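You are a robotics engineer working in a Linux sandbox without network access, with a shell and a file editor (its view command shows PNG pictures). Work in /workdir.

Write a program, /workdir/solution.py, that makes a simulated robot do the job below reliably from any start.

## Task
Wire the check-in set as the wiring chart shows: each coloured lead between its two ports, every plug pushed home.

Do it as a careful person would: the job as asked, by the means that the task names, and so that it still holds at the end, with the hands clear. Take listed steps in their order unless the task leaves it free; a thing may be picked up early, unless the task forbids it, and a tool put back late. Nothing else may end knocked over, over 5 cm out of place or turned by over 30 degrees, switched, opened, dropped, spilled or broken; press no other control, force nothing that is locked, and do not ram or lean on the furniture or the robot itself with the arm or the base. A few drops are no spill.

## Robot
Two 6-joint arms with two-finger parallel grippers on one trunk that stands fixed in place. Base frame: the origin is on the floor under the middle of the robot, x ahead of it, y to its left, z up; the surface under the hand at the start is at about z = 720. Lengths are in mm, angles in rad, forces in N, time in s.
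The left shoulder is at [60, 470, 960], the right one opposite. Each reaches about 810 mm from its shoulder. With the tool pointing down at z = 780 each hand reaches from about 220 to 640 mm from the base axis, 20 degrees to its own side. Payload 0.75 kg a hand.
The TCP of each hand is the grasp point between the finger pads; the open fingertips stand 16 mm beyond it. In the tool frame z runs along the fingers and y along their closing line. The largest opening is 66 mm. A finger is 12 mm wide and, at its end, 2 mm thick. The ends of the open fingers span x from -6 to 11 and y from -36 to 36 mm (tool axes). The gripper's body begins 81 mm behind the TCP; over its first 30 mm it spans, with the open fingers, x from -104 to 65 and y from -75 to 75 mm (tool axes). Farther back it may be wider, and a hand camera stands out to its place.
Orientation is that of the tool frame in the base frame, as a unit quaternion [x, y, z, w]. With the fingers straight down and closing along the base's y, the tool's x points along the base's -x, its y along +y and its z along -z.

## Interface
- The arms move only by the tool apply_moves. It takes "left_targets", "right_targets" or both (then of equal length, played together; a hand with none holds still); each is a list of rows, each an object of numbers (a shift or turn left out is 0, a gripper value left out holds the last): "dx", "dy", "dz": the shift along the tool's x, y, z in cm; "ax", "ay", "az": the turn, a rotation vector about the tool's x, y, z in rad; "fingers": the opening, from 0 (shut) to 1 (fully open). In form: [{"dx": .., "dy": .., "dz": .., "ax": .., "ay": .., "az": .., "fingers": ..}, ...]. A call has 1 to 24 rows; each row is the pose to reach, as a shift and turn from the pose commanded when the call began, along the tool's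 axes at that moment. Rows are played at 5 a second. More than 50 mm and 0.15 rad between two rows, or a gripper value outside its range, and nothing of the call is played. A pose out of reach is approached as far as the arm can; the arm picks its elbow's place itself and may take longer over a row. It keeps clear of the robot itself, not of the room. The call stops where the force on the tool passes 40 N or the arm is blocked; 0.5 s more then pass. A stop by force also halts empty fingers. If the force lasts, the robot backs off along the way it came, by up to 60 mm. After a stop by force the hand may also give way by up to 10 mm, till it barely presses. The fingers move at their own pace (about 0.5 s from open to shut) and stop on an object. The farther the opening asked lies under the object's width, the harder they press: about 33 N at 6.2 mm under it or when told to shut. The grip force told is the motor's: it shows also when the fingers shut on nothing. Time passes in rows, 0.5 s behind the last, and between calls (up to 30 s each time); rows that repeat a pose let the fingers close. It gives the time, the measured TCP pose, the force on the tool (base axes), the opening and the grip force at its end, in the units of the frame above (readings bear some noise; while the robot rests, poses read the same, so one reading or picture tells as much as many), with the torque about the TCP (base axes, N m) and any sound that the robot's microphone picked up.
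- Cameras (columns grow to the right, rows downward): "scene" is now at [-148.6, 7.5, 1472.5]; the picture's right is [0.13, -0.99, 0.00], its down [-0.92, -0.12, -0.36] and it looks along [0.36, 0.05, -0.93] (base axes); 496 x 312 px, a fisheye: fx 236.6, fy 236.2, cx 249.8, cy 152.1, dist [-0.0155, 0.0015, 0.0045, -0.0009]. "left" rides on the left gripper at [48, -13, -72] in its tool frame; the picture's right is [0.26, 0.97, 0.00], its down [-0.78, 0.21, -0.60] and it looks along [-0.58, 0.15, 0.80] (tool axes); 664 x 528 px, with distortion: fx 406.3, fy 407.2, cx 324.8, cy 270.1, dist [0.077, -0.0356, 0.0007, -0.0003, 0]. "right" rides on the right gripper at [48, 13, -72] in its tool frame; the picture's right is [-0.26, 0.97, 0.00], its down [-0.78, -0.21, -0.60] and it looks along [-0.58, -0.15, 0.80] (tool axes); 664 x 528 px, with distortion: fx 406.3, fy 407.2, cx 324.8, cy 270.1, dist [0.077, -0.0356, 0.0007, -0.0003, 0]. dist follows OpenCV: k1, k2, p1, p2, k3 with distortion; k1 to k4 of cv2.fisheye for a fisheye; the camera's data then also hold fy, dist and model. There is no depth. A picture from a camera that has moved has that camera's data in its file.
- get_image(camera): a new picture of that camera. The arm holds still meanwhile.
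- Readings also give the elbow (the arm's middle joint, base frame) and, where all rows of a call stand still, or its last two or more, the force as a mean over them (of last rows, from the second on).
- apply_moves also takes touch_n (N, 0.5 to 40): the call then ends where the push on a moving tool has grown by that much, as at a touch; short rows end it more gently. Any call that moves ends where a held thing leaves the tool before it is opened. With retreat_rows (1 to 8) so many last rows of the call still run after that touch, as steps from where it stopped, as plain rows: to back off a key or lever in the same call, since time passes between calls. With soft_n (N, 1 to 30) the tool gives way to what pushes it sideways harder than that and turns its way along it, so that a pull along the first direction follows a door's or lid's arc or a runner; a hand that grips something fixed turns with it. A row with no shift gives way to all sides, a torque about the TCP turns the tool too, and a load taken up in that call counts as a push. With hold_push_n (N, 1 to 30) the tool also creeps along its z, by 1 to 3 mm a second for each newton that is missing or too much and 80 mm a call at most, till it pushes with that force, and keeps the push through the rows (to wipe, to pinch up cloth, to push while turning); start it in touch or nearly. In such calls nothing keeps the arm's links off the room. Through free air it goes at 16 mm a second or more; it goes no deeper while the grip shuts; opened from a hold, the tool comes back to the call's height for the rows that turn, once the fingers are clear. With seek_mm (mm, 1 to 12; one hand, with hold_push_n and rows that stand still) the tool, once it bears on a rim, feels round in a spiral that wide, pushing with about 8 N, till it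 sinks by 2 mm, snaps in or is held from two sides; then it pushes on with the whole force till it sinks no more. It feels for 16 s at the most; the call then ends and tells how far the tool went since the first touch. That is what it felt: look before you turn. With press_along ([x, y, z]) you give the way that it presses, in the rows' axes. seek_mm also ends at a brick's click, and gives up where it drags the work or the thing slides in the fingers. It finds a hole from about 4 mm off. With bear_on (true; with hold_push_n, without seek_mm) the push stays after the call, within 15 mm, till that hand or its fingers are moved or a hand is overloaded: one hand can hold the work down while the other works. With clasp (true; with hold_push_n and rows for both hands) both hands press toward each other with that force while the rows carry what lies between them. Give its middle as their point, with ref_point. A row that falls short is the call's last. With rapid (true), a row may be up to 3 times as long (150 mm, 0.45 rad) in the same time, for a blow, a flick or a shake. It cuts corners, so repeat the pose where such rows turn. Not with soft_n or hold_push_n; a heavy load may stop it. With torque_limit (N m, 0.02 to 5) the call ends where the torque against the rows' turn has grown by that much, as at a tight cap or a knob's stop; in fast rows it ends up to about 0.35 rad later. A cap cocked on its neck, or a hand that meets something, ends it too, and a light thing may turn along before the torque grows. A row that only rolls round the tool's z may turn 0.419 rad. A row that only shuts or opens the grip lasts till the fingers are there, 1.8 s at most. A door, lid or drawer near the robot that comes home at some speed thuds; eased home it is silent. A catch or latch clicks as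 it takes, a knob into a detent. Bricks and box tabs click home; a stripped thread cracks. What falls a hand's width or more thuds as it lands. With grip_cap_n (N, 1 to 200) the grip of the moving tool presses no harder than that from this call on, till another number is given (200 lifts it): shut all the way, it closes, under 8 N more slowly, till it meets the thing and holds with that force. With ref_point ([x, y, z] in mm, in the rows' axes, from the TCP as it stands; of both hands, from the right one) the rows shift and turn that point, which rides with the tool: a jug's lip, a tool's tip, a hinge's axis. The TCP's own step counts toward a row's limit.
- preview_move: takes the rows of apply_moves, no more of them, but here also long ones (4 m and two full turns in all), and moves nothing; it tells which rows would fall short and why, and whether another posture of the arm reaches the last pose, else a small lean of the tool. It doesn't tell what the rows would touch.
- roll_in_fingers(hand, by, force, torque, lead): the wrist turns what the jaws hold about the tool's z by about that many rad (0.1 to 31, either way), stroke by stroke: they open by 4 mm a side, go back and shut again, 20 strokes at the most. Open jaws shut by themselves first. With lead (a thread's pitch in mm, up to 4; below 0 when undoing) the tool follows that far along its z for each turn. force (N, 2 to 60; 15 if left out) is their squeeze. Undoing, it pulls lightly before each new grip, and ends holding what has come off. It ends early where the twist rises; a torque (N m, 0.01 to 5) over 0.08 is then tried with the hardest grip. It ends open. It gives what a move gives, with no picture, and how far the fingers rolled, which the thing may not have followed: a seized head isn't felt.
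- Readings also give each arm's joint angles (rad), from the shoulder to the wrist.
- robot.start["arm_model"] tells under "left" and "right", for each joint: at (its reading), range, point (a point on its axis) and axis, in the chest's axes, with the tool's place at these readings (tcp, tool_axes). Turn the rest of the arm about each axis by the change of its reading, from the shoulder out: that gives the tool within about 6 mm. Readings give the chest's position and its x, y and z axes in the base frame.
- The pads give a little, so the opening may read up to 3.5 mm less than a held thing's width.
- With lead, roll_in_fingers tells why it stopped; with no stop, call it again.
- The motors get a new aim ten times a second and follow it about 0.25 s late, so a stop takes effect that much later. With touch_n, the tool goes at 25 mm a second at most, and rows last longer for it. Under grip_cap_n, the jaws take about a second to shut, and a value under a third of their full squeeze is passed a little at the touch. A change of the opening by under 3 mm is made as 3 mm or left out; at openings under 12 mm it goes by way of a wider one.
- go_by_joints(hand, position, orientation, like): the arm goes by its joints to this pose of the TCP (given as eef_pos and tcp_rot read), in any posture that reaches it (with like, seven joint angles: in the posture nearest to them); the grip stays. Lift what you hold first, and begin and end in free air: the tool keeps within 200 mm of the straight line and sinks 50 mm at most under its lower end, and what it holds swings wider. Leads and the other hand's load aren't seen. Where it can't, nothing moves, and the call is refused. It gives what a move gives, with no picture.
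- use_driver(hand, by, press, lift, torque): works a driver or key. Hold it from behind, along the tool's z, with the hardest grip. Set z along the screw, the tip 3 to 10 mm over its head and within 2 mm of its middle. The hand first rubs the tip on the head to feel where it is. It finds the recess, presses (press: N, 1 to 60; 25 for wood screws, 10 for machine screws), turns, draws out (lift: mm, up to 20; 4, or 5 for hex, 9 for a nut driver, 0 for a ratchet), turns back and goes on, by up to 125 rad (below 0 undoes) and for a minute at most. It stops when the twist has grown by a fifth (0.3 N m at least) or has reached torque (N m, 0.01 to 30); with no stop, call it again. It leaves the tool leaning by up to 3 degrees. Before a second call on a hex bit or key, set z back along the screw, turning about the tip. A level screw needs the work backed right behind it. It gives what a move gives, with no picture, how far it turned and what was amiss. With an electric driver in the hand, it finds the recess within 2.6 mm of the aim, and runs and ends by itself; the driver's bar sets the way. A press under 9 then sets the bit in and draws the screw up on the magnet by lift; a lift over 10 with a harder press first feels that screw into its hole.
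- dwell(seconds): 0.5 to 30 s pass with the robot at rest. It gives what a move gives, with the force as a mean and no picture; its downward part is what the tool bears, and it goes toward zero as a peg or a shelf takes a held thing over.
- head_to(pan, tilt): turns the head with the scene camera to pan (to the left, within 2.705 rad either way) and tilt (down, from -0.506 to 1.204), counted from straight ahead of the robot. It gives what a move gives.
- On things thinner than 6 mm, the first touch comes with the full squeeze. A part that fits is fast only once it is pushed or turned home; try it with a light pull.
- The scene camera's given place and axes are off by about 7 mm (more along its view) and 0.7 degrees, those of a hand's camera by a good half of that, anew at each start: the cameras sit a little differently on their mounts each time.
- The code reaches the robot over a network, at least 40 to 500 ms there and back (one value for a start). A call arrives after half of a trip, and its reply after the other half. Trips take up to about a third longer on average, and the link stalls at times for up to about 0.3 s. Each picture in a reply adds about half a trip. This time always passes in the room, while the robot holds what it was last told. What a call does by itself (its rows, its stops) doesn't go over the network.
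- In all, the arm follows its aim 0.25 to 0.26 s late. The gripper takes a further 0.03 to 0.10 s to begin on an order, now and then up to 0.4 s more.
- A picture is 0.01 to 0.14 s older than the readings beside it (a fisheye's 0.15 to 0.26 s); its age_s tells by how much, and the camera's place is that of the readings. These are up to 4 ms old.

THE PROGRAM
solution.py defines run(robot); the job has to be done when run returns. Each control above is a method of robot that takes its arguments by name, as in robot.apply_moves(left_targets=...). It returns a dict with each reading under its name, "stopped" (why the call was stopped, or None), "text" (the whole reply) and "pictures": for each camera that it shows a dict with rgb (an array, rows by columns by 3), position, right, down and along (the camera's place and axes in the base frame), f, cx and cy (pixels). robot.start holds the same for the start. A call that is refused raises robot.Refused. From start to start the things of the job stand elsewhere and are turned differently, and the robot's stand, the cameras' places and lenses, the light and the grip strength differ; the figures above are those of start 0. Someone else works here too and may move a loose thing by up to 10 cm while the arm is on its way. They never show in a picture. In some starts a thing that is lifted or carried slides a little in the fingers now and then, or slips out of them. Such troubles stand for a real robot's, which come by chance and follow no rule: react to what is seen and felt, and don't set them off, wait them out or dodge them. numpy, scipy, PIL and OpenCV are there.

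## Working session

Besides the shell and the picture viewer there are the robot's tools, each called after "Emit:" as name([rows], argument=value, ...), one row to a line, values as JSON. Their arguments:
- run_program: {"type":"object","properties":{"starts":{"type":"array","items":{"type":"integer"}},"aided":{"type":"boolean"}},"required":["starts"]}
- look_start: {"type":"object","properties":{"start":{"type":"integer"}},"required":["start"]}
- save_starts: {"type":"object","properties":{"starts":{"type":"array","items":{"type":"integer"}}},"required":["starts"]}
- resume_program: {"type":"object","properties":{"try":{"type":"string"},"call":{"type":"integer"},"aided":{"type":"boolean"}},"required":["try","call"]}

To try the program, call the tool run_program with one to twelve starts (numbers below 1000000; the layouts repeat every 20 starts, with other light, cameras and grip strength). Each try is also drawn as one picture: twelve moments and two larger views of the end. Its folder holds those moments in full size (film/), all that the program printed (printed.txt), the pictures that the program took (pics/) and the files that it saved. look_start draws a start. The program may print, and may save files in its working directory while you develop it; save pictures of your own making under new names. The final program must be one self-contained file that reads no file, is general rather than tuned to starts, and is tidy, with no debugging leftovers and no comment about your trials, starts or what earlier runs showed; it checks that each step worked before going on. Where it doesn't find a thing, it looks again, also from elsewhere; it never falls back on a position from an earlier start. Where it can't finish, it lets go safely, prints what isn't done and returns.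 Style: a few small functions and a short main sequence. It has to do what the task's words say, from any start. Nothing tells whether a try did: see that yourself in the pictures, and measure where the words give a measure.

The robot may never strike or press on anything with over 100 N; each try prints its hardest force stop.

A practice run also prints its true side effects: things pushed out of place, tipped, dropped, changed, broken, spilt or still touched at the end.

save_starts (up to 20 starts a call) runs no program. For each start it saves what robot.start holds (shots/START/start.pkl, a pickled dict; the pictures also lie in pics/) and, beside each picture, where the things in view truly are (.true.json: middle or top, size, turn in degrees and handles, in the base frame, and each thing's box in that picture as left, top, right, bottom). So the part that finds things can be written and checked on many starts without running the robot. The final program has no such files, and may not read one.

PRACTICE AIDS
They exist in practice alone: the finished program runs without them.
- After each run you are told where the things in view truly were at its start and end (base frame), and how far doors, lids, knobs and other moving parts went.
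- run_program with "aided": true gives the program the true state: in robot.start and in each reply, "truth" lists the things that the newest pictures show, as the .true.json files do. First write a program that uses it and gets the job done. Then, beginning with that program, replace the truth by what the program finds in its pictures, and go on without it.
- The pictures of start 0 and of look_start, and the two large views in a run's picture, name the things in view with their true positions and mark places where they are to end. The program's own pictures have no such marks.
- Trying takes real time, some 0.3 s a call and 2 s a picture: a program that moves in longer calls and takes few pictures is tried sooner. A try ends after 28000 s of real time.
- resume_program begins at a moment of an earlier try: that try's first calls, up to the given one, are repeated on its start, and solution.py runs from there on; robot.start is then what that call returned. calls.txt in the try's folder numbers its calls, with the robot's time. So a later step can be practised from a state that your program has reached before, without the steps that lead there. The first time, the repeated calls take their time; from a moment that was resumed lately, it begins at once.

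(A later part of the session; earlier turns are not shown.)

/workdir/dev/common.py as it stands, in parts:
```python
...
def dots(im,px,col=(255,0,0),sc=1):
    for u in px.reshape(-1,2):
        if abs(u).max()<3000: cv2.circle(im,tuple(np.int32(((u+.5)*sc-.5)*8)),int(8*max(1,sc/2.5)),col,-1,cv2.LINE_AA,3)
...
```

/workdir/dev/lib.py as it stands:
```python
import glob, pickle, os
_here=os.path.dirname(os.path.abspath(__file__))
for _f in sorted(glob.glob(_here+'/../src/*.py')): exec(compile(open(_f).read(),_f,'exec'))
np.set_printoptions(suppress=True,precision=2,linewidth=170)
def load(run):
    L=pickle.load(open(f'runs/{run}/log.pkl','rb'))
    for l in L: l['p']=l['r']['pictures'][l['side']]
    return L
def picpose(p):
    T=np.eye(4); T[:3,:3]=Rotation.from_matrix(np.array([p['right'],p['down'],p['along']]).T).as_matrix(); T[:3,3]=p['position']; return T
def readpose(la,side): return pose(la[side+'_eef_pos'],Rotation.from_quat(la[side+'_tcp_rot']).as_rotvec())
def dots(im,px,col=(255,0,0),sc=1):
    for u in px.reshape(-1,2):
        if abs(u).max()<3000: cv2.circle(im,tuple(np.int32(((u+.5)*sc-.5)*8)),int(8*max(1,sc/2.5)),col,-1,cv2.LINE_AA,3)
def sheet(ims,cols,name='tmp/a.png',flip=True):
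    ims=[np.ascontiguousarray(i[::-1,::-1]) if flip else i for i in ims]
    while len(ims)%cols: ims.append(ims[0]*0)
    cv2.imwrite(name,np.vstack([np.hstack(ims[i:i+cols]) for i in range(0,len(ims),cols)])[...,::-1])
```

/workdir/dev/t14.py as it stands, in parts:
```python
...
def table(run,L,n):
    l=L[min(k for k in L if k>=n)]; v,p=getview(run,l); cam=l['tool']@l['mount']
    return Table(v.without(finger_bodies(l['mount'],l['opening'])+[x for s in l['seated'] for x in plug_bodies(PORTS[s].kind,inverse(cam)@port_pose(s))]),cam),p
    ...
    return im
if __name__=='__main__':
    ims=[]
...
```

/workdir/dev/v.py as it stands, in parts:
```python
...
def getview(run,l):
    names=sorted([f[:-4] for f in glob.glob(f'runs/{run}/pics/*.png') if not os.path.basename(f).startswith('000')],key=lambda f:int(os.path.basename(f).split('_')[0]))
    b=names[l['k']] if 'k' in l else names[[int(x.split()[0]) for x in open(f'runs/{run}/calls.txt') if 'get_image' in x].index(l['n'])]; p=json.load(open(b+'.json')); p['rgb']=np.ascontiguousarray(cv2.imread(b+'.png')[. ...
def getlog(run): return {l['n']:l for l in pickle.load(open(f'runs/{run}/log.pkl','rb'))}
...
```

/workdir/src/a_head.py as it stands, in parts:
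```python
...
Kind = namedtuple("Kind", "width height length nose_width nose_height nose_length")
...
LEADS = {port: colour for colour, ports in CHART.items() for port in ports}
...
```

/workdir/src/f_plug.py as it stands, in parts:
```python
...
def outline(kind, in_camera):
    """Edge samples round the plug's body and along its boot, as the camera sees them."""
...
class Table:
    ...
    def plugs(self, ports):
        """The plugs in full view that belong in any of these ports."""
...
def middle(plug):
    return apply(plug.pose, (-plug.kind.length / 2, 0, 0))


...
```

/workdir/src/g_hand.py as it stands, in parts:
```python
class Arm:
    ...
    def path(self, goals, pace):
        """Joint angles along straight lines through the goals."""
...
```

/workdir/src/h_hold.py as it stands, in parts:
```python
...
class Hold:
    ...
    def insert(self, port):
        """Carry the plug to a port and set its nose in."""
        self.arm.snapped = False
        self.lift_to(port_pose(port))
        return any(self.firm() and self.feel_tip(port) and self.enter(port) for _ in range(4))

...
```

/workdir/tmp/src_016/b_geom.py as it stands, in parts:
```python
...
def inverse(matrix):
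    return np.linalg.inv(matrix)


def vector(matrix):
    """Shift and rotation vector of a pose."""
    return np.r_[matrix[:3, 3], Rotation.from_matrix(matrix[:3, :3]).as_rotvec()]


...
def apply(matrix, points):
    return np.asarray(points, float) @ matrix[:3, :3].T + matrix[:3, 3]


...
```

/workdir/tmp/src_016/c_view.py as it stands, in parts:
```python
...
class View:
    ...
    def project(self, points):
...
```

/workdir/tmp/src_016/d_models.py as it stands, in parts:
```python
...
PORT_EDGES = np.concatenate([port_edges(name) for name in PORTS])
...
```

View /workdir/tmp/a.png

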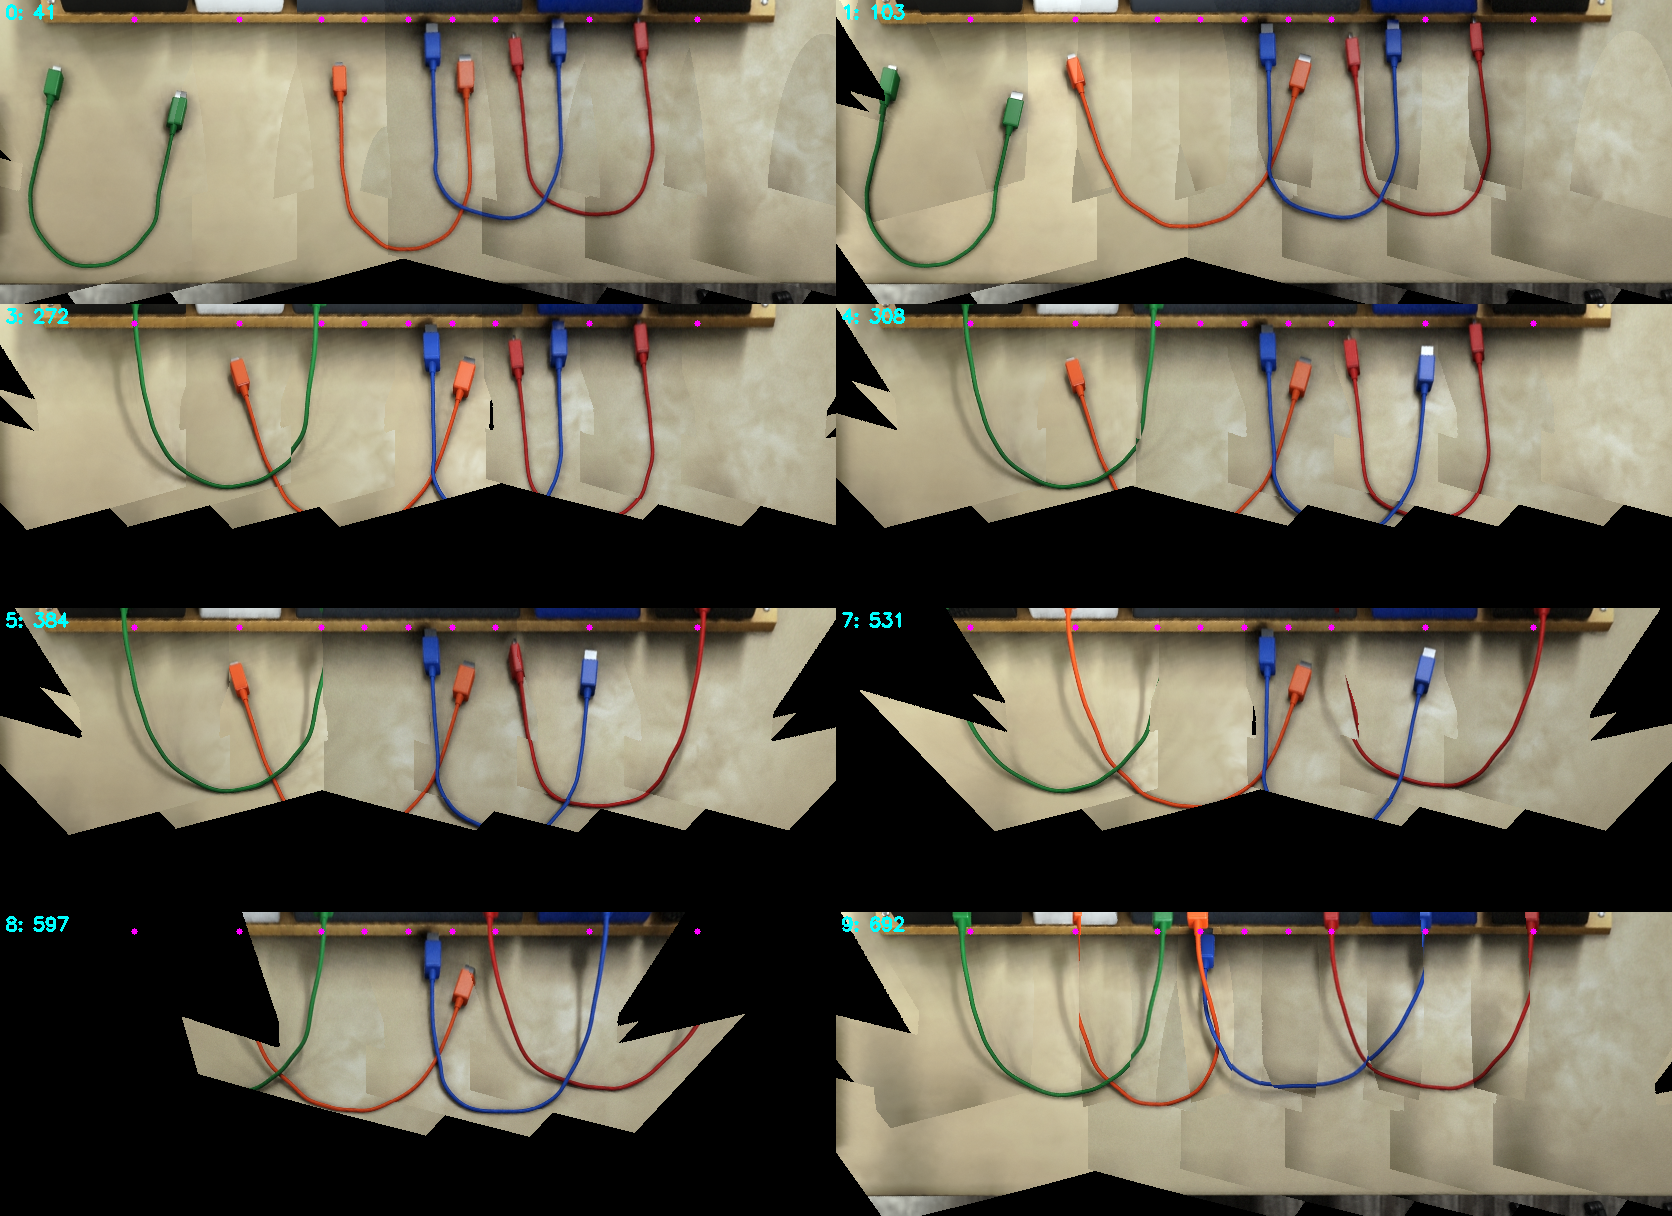

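```bash
cd /workdir && cat > dev/t21.py <<'EOF'
import sys; sys.path.insert(0,'dev')
from v import *
from t14 import table
# t21.py cols run:a:b:x:y:colour ... : crops round a spot in all looks a..b that show it, with mask
def crops(run,a,b,x,y,col,mx=99):
    L=getlog(run); out=[]
    for n in L:
        if not a<=n<=b: continue
        t,p=table(run,L,n); c=apply(t.to_camera,(x,y,6)); u=t.view.project(c)
        if c[2]<30 or not (20<u[0]<644 and 20<u[1]<508) or not t.view.clear[int(u[1]),int(u[0])]: continue
        s=int(406/c[2]*60); im=p['rgb'].copy(); im[t.view.clear==0]//=2
        m=t.masks['orange' if col=='red' else col]; im2=im.copy(); im2[cv2.morphologyEx(m,cv2.MORPH_GRADIENT,np.ones((2,2)))>0]=255
        P=[q for q in t.plugs(list(LEADS)) if q.colour==col and np.hypot(*(middle(q)[:2]-(x,y)))<30]
        for q in P: k=t.to_camera@q.pose; dots(im2,t.view.project(apply(k,outline(q.kind,k)[:,0])),(255,255,0),1)
        im=cv2.resize(cv2.getRectSubPix(im2,(s,s),tuple(u)),(200,200),interpolation=cv2.INTER_CUBIC); im=np.ascontiguousarray(im[::-1,::-1])
        cv2.putText(im,f"{n} "+' '.join(f"{q.quality:.2f}/{np.degrees(vector(q.pose)[5]):.0f}" for q in P),(3,14),0,.5,(0,255,255),2); out.append(im)
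        if len(out)>=mx: break
    return out
if __name__=='__main__':
    ims=[]
    for s in sys.argv[2:]:
        r,a,b,x,y,c,*m=s.split(':'); ims+=crops(r,int(a),int(b),int(x),int(y),c,*map(int,m))
    sheet(ims,int(sys.argv[1]),flip=False)
EOF
grep -h "SEARCH" runs/017_start26/log.txt | cut -c1-200 | tail -12 | head -7; grep -A3 "PICK \[730\]" runs/017_start28/log.txt | cut -c1-200; python3 dev/t21.py 8 017_start27:591:597:-35:-24:blue 017_start27:660:728:-27:40:blue:14 017_start28:722:737:-27:-70:orange 017_start26:770:860:-35:366:green:8
```

```text
[380] SEARCH from 365 [('rDC', [-18, -207, 2], 1.0), ('bLAN', [-39, 0, -16], 0.98), ('rDC', [-12, -339, 2], 0.98), ('bLAN', [-76, -127, -16], 0.92), ('gC', [-25, 377, 44], 0.65)]
[488] SEARCH from 447 [('rDC', [-18, -207, 2], 1.0), ('bLAN', [-76, -125, 1], 1.0), ('rDC', [-13, -339, 2], 0.98), ('gC', [-25, 377, 45], 0.8)]
[591] SEARCH from 552 [('bLAN', [-76, -125, 1], 1.0), ('rDC', [-18, -209, -6], 0.98)]
[700] SEARCH from 661 [('bLAN', [-76, -125, 1], 0.98), ('gC', [-25, 377, 44], 0.81)]
[806] SEARCH from 767 [('gC', [-25, 377, 45], 0.81)]
[831] SEARCH from 811 [('gC', [-25, 376, 44], 0.53)]
[864] SEARCH from 834 []
[730] PICK [730] r30 oA [-15, -78, -34]
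[737] PICKED False 66.0 (39, 62)
[737] DONE [730] r30 oA [-15, -78, -34] nopick
[744] OVER {('blue', 'orange'): 14, ('blue', 'red'): 7, ('orange', 'green'): 3}
```

View /workdir/tmp/a.png

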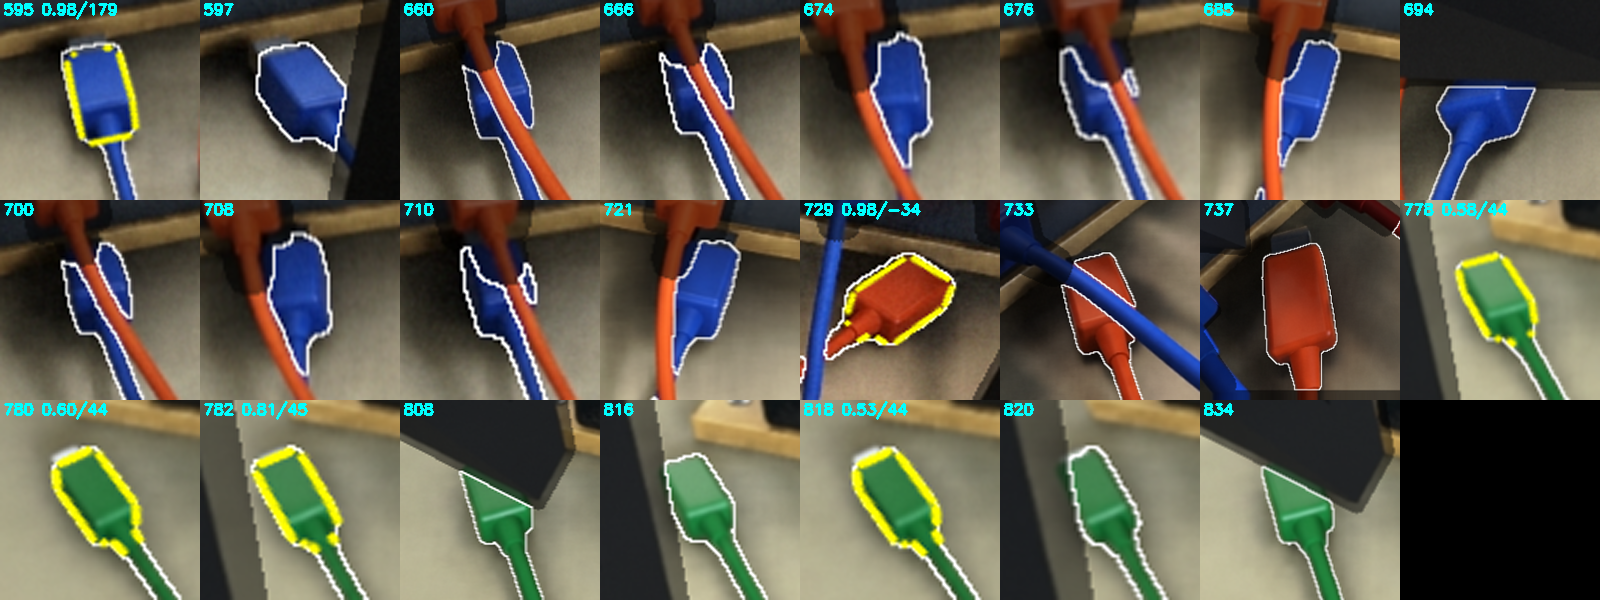

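```bash
cd /workdir && grep "MEASURE" runs/017_start{33,26,23,17,32}/log.txt | grep -E "None|\[ *-[3-9]" | cut -c1-130 | grep -v PRINTER; cat > dev/vv.py <<'EOF'
import sys; sys.path.insert(0,'dev')
from v import *
# vv.py cols scale size run:n,n ... 
cols=int(sys.argv[1]); sc=float(sys.argv[2]); sz=int(sys.argv[3]); ims=[]
for spec in sys.argv[4:]:
    run,ns=spec.split(':'); L=getlog(run)
    for i in map(int,ns.split(',')):
        l=L[min(k for k in L if k>=i)]; v,p=getview(run,l); cam=l['tool']@l['mount']
        im=cv2.resize(p['rgb'],None,fx=sc,fy=sc,interpolation=cv2.INTER_CUBIC if sc>1 else cv2.INTER_AREA)
        if not os.environ.get('RAW'):
            near=apply(inverse(cam),PORT_EDGES[:,0]); dots(im,v.project(near[near[:,2]>30]),(255,0,255),sc)
            for col,k,c,m in sorted(l['fits'],key=lambda f:f[3][0])[-1:]: dots(im,v.project(apply(c,outline(Kind(*k),c)[:,0])),(255,255,0),sc)
        if sz:
            u=v.project(apply(inverse(l['mount']),[-10,0,16])); im=cv2.getRectSubPix(im,(int(sz*sc),int(sz*sc)),tuple(u*sc))
        im=np.ascontiguousarray(im[::-1,::-1]); cv2.putText(im,f"{run[9:]}:{l['n']} m{l['m']}",(5,18),0,.6,(0,255,255),2); ims.append(im)
sheet(ims,cols,flip=False)
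EOF
```

```text
runs/017_start33/log.txt:[264] MEASURE LAN 2 None None
runs/017_start33/log.txt:[474] MEASURE DC IN None None
runs/017_start26/log.txt:[447] MEASURE LAN 2 None None
runs/017_start23/log.txt:[586] MEASURE LAN 2 None None
runs/017_start23/log.txt:[1077] MEASURE LAN 2 [-3.4 -0.  -0.1 -0.1 -1.5 -0.7] 0.56
runs/017_start17/log.txt:[638] MEASURE LAN 2 [-3.7 -0.2  0.   0.5 -5.5 -1.6] 0.74
runs/017_start17/log.txt:[656] MEASURE LAN 2 [-3.3 -0.4  0.1  0.1 -5.1 -1.5] 0.54
runs/017_start17/log.txt:[673] MEASURE LAN 2 [-4.7 -0.1 -0.1 -0.2  4.3 -2.4] 0.67
runs/017_start32/log.txt:[729] MEASURE USB 2 None None
runs/017_start32/log.txt:[818] MEASURE POWER [-3.3  0.2 -0.2 -0.4 -0.7 -0.3] 0.61
```

```bash
cd /workdir && python3 dev/vv.py 4 1.1 360 017_start33:264,474 017_start26:447 017_start23:586,1077 017_start17:638,656 017_start32:818
```

```text
(no output)
```

View /workdir/tmp/a.png

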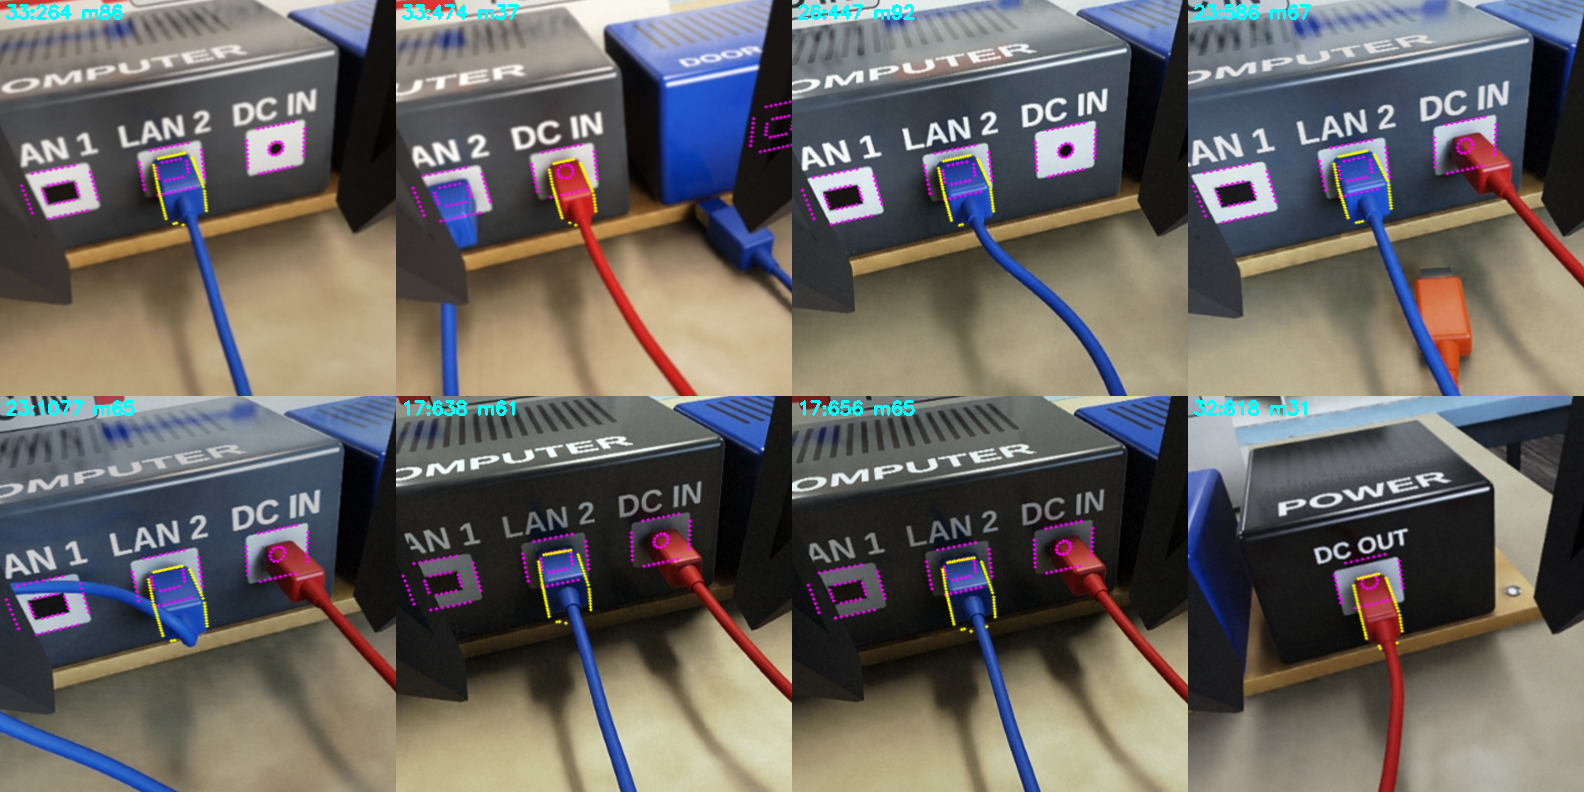

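```bash
cd /workdir && grep "pop" runs/017_*/log.txt | cut -c1-120; cat > dev/t22.py <<'EOF'
import sys,re; sys.path.insert(0,'dev')
from v import *
for f in sorted(glob.glob(f'runs/{sys.argv[1]}_*/log.txt')):
    run=f.split('/')[1]; L=getlog(run); q=[]; h=[]; bad=[]
    for line in open(f):
        m=re.match(r'\[(\d+)\] MEASURE',line)
        if m: q.append(max(x[3][0]/max(x[3][1],1) for x in L[int(m[1])]['fits']))
        m=re.match(r'\[(\d+)\]   nose .*\((\d+), (\d+)\) (\d) m \d+ (\w+) (\w+)',line)
        if m:
            h.append(int(m[2])/max(1,int(m[3])))
            if 'False' in (m[5],m[6]): bad.append(f"{m[1]}:{m[2]}/{m[3]}{m[5][0]}{m[6][0]}")
    print(run,'port',np.sort(q)[:4],np.median(q).round(2),'hand',np.percentile(h,[5,25,50]),*bad)
EOF
python3 dev/t22.py 017
```

```text
runs/017_start18/log.txt:[654]    REPLY heard: pop
runs/017_start32/log.txt:[368]    REPLY heard: pop
017_start16 port [0.71 0.77 0.82 0.82] 0.93 hand [0.84 0.92 0.97] 305:25/39FT
017_start17 port [0.54 0.64 0.67 0.67] 0.78 hand [0.77 0.85 0.92] 643:19/37FT 661:19/41FT
017_start18 port [0.07 0.63 0.67 0.68] 0.79 hand [0.74 0.82 0.87]
017_start19 port [0.52 0.58 0.62 0.66] 0.71 hand [0.81 0.89 0.95]
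017_start21 port [0.7  0.71 0.75 0.76] 0.9 hand [0.84 0.91 0.95] 145:0/32FF
017_start23 port [0.5  0.56 0.61 0.65] 0.77 hand [0.68 0.85 0.93] 863:13/44FT 877:22/39FT 910:26/40FT 924:25/40FT 938:24/40FT
017_start26 port [0. 0. 0. 0.] 0.25 hand [0.84 0.91 0.95]
017_start27 port [0.15 0.16 0.17 0.17] 0.46 hand [0.8  0.89 0.94] 55:37/45TF 57:44/45TF 59:44/45TF 286:37/48TF 288:44/48TF 290:42/48TF
017_start28 port [0.76 0.78 0.79 0.8 ] 0.8 hand [0.65 0.79 0.9 ] 69:21/34FT 83:21/34FT 97:19/34FT 171:37/39TF 173:36/39TF 175:37/39TF 327:19/33FT 345:23/36FT
017_start31 port [0.73 0.74 0.74 0.75] 0.83 hand [0.88 0.95 0.97]
017_start32 port [0.29 0.61 0.75 0.75] 0.86 hand [0.83 0.91 0.95]
017_start33 port [0.41 0.48 0.52 0.56] 0.7 hand [0.78 0.86 0.9 ]
```

```bash
cd /workdir && show(){ awk -v a=$2 -v b=$3 -F'[][]' '$2>=a && $2<=b' runs/$1/log.txt | grep -v "SEARCH\|OVER" | cut -c1-150; echo; }; show 017_start27 43 60; show 017_start27 273 288; show 017_start21 133 150; show 017_start28 161 173;  show 017_start28 43 70; python3 dev/vv.py 4 0.6 0 017_start27:53,55,284,286 017_start21:141,145 017_start28:69,327
```

```text
[45] LAND Landing(along=0, across=0, height=0, opening=30.0) 0 5.0
[48]   refit (51, 54) [ 0.  -0.  -0.2 -0.3  0.2 -0. ] tips [-14.2  -1.2  19.4]
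[50]   refit (49, 49) [ 0.2 -0.   0.  -0.1 -0.  -0.1] tips [-15.1  -0.2   0.1]
[53]   nose [-54.1 -14.6 -21.5   0.8   0.1   2.5] in [ 14.    0.3 -13.8   0.   -0.4  -0. ] (35, 35) 1 m 45 True True w 13.0 
[53] PICKED True 13.0 (35, 35)
[55]   nose [-45.2  -2.   43.6  -0.2 -16.7  -0.6] in [ 13.8   0.  -14.7   0.4 -17.   -0.8] (37, 45) 1 m 87 True False w 13.0 
[57]   nose [-45.4  -0.4  36.    0.4  -1.5  -0.4] in [ 13.9   0.  -14.6   0.6 -18.7  -0.9] (44, 45) 1 m 58 True False w 13.0 
[59]   nose [-38.4  -0.1 -20.4   0.1   0.1   0.1] in [ 14.    0.1 -14.7   0.7 -18.8  -0.9] (44, 45) 1 m 12 True False w 13.0 

[275] LAND Landing(along=0, across=0, height=0, opening=31.9) 7172 5.0
[279]   refit (36, 61) [ 0.5 -0.1  0.1 -0.1 -0.3  0.1] tips [-14.1   0.1  18.8]
[281]   refit (30, 58) [ 0.3 -0.6 -0.2 -0.  -0.3 -1.3] tips [-15.9   1.4   0.5]
[284]   nose [ -9.4  30.2 -15.7  -0.5  -0.2  -0.8] in [ 14.1  -0.5 -12.1   0.2  -0.7  -0.1] (37, 40) 1 m 0 True True w 15.0 
[284] PICKED True 15.0 (37, 40)
[286]   nose [-38.6   1.2  42.2  -0.2 -18.4   0.1] in [ 13.9  -0.1 -14.4  -0.1 -19.   -0.3] (37, 48) 2 m 74 True False w 15.0 
[288]   nose [-39.5  -1.7  36.6  -0.3  -2.1  -0.3] in [ 14.2  -0.2 -14.4   0.  -21.3  -0.1] (44, 48) 1 m 0 True False w 15.0 

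[135] LAND Landing(along=0, across=0, height=0, opening=30.0) 971 5.0
[138]   refit (29, 55) [ 0.9 -0.3 -1.   0.   0.1 -0.5] tips [-15.8   0.6  18.4]
[140]   refit (39, 50) [ 0.8  0.1 -0.3 -0.2 -0.1  0.2] tips [-15.7  -0.5  -1.1]
[143]   nose [-179.    45.2  -15.1   -0.    -0.3   24.4] in [ 15.3   0.5 -14.3  -0.   -0.1   0.2] (32, 35) 1 m 18 True True w 12.9 
[143] PICKED True 12.9 (32, 35)
[144]    REPLY stopped in row 6 (left hand): the held thing left the tool; the commanded pose is now the measured one
[145]   nose [-154.   -53.6   40.    -0.3   -0.5   20.3] in [ 15.3   0.5 -14.3  -0.   -0.1   0.2] (0, 32) 2 m 0 False False w 0.0 
[147] PUT [-45.  288.5   0. ]
[147] DONE [132] l30 gC [-181, 219, 24] put

[163] LAND Landing(along=0, across=0, height=0, opening=28.9) 19 5.0
[166]   refit (52, 57) [-0.5  0.   0.4 -0.3  0.   0.1] tips [-15.7  -0.5  18.5]
[168]   refit (52, 55) [-0.4  0.1  0.2  0.6  0.1  0.3] tips [-18.6   1.1   0.4]
[171]   nose [-69.9 -26.3 -14.2  -0.2  -0.3   0.5] in [  9.7  -0.3 -11.3  -0.1  -0.7  -1.2] (37, 39) 1 m 0 True False w 11.8 
[171] PICKED True 11.8 (37, 39)
[173]   nose [-41.2   0.6  39.3  -0.3   1.    0. ] in [  9.6  -0.4 -11.3  -0.3   0.2  -1.3] (36, 39) 1 m 23 True False w 11.8 

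[45] LAND Landing(along=0, across=0, height=0, opening=30.0) 0 5.0
[48]   refit (47, 53) [-0.2  0.1 -0.2 -0.1  0.1 -0.2] tips [-15.3  -0.5  18.7]
[50]   refit (41, 46) [ 0.  -0.1  0.1 -0.1  0.   0.1] tips [-15.5  -0.8   0.7]
[53]   nose [-76.7 -29.5 -17.8   0.4  -0.2   5. ] in [ 14.9   0.2 -14.6  -0.   -0.3  -0.2] (30, 34) 1 m 33 True True w 13.0 
[53] PICKED True 13.0 (30, 34)
[55]   nose [-45.1  -0.6  37.6  -0.1   0.2   0. ] in [ 14.8   0.1 -14.6   0.1  -0.5  -0.4] (24, 34) 1 m 22 True True w 13.0 
[57]   nose [-31.1   0.1   6.2  -0.3   0.   -0. ] in [ 15.    0.2 -14.6  -0.   -0.7  -0.2] (25, 34) 1 m 33 True True w 13.0 
[59]   nose [-20.8  -0.1   3.8   0.2   0.2  -0. ] in [ 14.9   0.1 -14.6   0.1  -0.5  -0.2] (31, 34) 1 m 27 True True w 13.0 
[65]    creep -2.0 [-2.5 -1.1  0.1] [-0.7  0.1]
[66]    creep 1.0 [ 0.1 -0.4  0.7] [-0.3  0.1]
[67]    creep 4.0 [ 1.6 -1.  -0.5] [-0.2 -0.2]
[68]    press 5 0 [ 1.7 -1.4 -0.6] [0.2 0.4 0.1] 13.0
[69]   nose [ 1.4 -1.5  4.7  0.3  0.4  0.1] in [ 14.9   0.1 -14.6   0.1  -0.5  -0.2] (21, 34) 2 m 25 False True w 13.0 
[69] FELT PRINTER False [0. 0. 0.]
```

View /workdir/tmp/a.png

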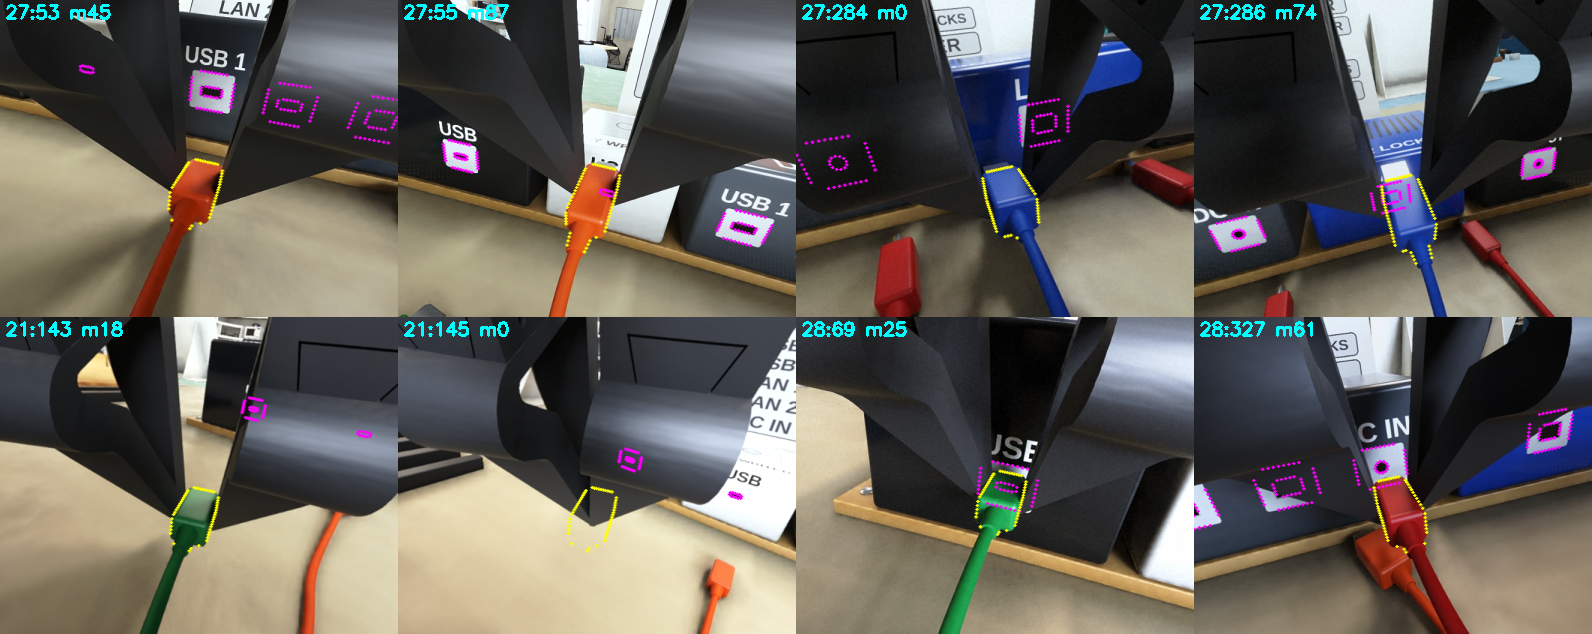

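```bash
cd /workdir && wc -l src/* && cat src/a_head.py src/b_geom.py src/c_view.py
```

```text
   48 src/a_head.py
   48 src/b_geom.py
  113 src/c_view.py
   74 src/d_models.py
  134 src/e_arm.py
  237 src/f_plug.py
  157 src/g_hand.py
  319 src/h_hold.py
  185 src/i_job.py
 1315 total
"""Wire the check-in set: plug each coloured lead into the two ports that the chart gives it.

All poses are 4x4 matrices in the frame of the set: x runs into the boxes from their port
faces, y to the left from the computer's middle port, z up from the table. Lengths are in mm.
"""
import copy
from collections import Counter, namedtuple
from itertools import combinations, product

import cv2
import numpy as np
from scipy.ndimage import map_coordinates
from scipy.optimize import linear_sum_assignment
from scipy.spatial.transform import Rotation

Kind = namedtuple("Kind", "width height length nose_width nose_height nose_length")
USB_C = Kind(14.0, 11.0, 26.0, 8.4, 2.6, 6.0)
USB_A = Kind(16.9, 11.0, 27.8, 12.0, 4.5, 8.0)
LAN = Kind(15.9, 15.0, 25.8, 11.7, 8.0, 12.0)
DC = Kind(12.9, 12.0, 27.8, 5.5, 5.5, 8.0)
Port = namedtuple("Port", "y kind")
PORTS = {
    "PRINTER": Port(288.5, USB_C),
    "KEY WRITER": Port(178.1, USB_C),
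    "USB 1": Port(92.0, USB_A),
    "USB 2": Port(46.0, USB_A),
    "LAN 1": Port(0.0, LAN),
    "LAN 2": Port(-46.0, LAN),
    "DC IN": Port(-92.0, DC),
    "DOOR LOCKS": Port(-190.0, LAN),
    "POWER": Port(-304.0, DC),
}
CHART = {
    "green": ("USB 1", "PRINTER"),
    "orange": ("USB 2", "KEY WRITER"),
    "blue": ("LAN 2", "DOOR LOCKS"),
    "red": ("DC IN", "POWER"),
}
LEADS = {port: colour for colour, ports in CHART.items() for port in ports}
PORT_Z = 41.0
BEZEL = (26.3, 22.3)
HOLE_PLAY = 1.0
BOX_SIDES = ((361.5, 1, 42), (235.8, -1, 22), (-260.6, 1, 22), (-359.6, -1, 42))  # y, way it faces, height
BLUE_BOX = ((-2, -255, 10), (90, -128, 72))
TABLE_Z = 720.0

STICKING = np.array([5.5, 15, 9, 3, 3.5, 5]) / 1000  # rad that each joint's aim runs ahead before it follows
STIFFNESS = np.array([80, 80, 80, 50, 60, 30]) * 1000.0  # N mm per rad, of each joint

# ---------------------------------------------------------------- geometry

def pose(shift=(0, 0, 0), turn=(0, 0, 0)):
    matrix = np.eye(4)
    matrix[:3, :3] = cv2.Rodrigues(np.array(turn, float))[0]
    matrix[:3, 3] = shift
    return matrix


def inverse(matrix):
    return np.linalg.inv(matrix)


def vector(matrix):
    """Shift and rotation vector of a pose."""
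    return np.r_[matrix[:3, 3], Rotation.from_matrix(matrix[:3, :3]).as_rotvec()]


def nudged(matrix, step):
    """A pose moved by a shift and a rotation vector along its own axes."""
    return matrix @ pose(step[:3], step[3:6])


def apply(matrix, points):
    return np.asarray(points, float) @ matrix[:3, :3].T + matrix[:3, 3]


def unit(vectors):
    return vectors / (np.linalg.norm(vectors, axis=-1, keepdims=True) + 1e-12)


def jacobian(function, x):
    base = function(x)
    return base, np.array([(function(x + 1e-4 * e) - base) / 1e-4 for e in np.eye(len(x))]).T


def stroke(a, b, count, margin=0.12):
    """Edge samples along a line, each a point and a second one just ahead of it."""
    a, b = np.array(a, float), np.array(b, float)
    points = a + np.linspace(margin, 1 - margin, count)[:, None] * (b - a)
    return np.stack([points, points + 0.2 * unit(b - a)], axis=1)



def hand_pose(position, yaw=0.0, pitch=0.0):
    """The tool with its fingers down, leaning forward by pitch and turned by yaw."""
    return pose(position, (0, 0, yaw)) @ pose(turn=(0, np.pi - pitch, 0))

# ---------------------------------------------------------------- pictures

class View:
    """One picture of a hand camera. Points are in the camera's frame."""

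    def __init__(self, picture):
        self.rgb = picture["rgb"].astype(np.float32)
        self.lens = np.array([[picture["f"], 0, picture["cx"]], [0, picture["fy"], picture["cy"]], [0, 0, 1]])
        self.dist = np.array(picture["dist"], float)
        self.clear = np.zeros(self.rgb.shape[:2], np.uint8)
        self.clear[4:-4, 4:-4] = 1

    def project(self, points):
        k1, k2, p1, p2 = self.dist[:4]
        depth = np.maximum(points[..., 2], 1.0)
        x, y = points[..., 0] / depth, points[..., 1] / depth
        r2 = np.minimum(x * x + y * y, 1.6)
        gain = 1 + k1 * r2 + k2 * r2 * r2
        u = x * gain + 2 * p1 * x * y + p2 * (r2 + 2 * x * x)
        v = y * gain + 2 * p2 * x * y + p1 * (r2 + 2 * y * y)
        return np.stack([u, v], axis=-1) * np.diag(self.lens)[:2] + self.lens[:2, 2]

    def rays(self, pixels):
        flat = cv2.undistortPoints(np.array(pixels, float).reshape(-1, 1, 2), self.lens, self.dist)[:, 0]
        return np.c_[flat, np.ones(len(flat))]

    def cover(self, bodies, margin):
        """A mask of what these convex bodies cover, each given by its corners."""
        mask = np.zeros_like(self.clear)
        for corners in bodies:
            if corners[:, 2].min() > 5:
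                hull = cv2.convexHull(np.clip(self.project(corners), -5000, 5000).round().astype(np.int32))
                cv2.fillConvexPoly(mask, hull, 1)
                cv2.polylines(mask, [hull], True, 1, 2 * margin + 1)
        return mask

    def without(self, bodies):
        """The same view, with what lies behind these bodies marked as hidden."""
        view = copy.copy(self)
        view.clear = self.clear * (1 - self.cover(bodies, 4))
        return view

    def normals(self, edges):
        """Where edge samples lie in the picture, and the direction to their right."""
        pixels = self.project(edges)
        along = unit(pixels[:, 1] - pixels[:, 0])
        return pixels[:, 0], np.c_[-along[:, 1], along[:, 0]]


def sample(image, pixels, order=1):
    return map_coordinates(image, [pixels[..., 1], pixels[..., 0]], order=order)


def rises(field, pixels, normals, reach):
    """The steepest rise of the field along each normal: how far off it is, and how steep."""
    steps = np.arange(-reach - 1, reach + 1.01, 0.5)
    values = sample(field, pixels[:, None] + steps[:, None] * normals[:, None])
    slope = values[:, 3:] - values[:, :-3]
    middle = (steps[3:] + steps[:-3]) / 2
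    peak = (slope * (1 - 0.3 * (middle / reach) ** 2))[:, 1:-1].argmax(axis=1) + 1
    before, top, after = (slope[np.arange(len(peak)), peak + k] for k in (-1, 0, 1))
    offset = np.clip(0.25 * (before - after) / np.minimum(before - 2 * top + after, -1e-6), -0.5, 0.5)
    return middle[peak] + offset, np.where((top >= before) & (top >= after), top / 1.5, 0)


Fit = namedtuple("Fit", "step spread seen matched")


def fit_edges(view, field, place, edges, prior, reaches, floor, start):
    """Find the step for which the edges, put in the camera's frame by place(step), lie on rises
    of the field. edges(matrix) gives their samples; the field is higher to their right."""
    size = len(prior)
    weight = np.diag(np.r_[np.zeros(size), 8.0])
    weight[:size, :size] = inverse(prior)
    x = np.r_[start, 0.0]
    for reach in reaches:
        samples = edges(place(x[:size]))
        pixels, normals = view.normals(apply(place(x[:size]), samples))
        offsets, steep = rises(field, pixels, normals, reach)
        found = pixels + offsets[:, None] * normals
        seen = sample(view.clear, pixels, 0) > 0
        usable = seen & (sample(view.clear, found, 0) > 0) & (steep > floor)

        def misses(y):
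            gaps = view.project(apply(place(y[:size]), samples[:, 0])) - found
            return (gaps * normals).sum(axis=1) - y[size]  # the last unknown: bright areas bloom

        for scale in (reach / 2, reach / 4, reach / 6):
            miss, slopes = jacobian(misses, x)
            trust = usable / (1 + (miss / max(scale, 0.4)) ** 2) / max(scale, 0.6) ** 2
            information = (slopes.T * trust) @ slopes + weight
            x = x - np.linalg.solve(information, slopes.T @ (trust * miss) + weight @ x)
    return Fit(x[:size], inverse(information)[:size, :size], seen, usable & (abs(misses(x)) < 1.2))


def best_shift(view, field, edges, reach, cap):
    """The shift in pixels that lays the most edge samples on rises of the field."""
    pixels, normals = view.normals(edges)
    smooth = cv2.GaussianBlur(field, (0, 0), 1.2)
    slope_v, slope_u = (g * view.clear for g in np.gradient(smooth))
    grid = np.stack(np.meshgrid(*[np.arange(-reach, reach + 1, 1.5)] * 2), axis=-1).reshape(-1, 2)
    at = pixels + grid[:, None]
    rise = sample(slope_u, at, 0) * normals[:, 0] + sample(slope_v, at, 0) * normals[:, 1]
    score = np.clip(rise / cap, -0.5, 1).sum(axis=1) * (1 - 0.15 * (grid ** 2).sum(axis=1) / reach ** 2)
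    return grid[score.argmax()]


def step_for_shift(view, place, points, shift, prior):
    """The likeliest step that moves these points by so many pixels."""
    slopes = jacobian(lambda x: view.project(apply(place(x), points)).mean(axis=0), np.zeros(len(prior)))[1]
    return prior @ slopes.T @ np.linalg.solve(slopes @ prior @ slopes.T + 0.1 * np.eye(2), shift)
```

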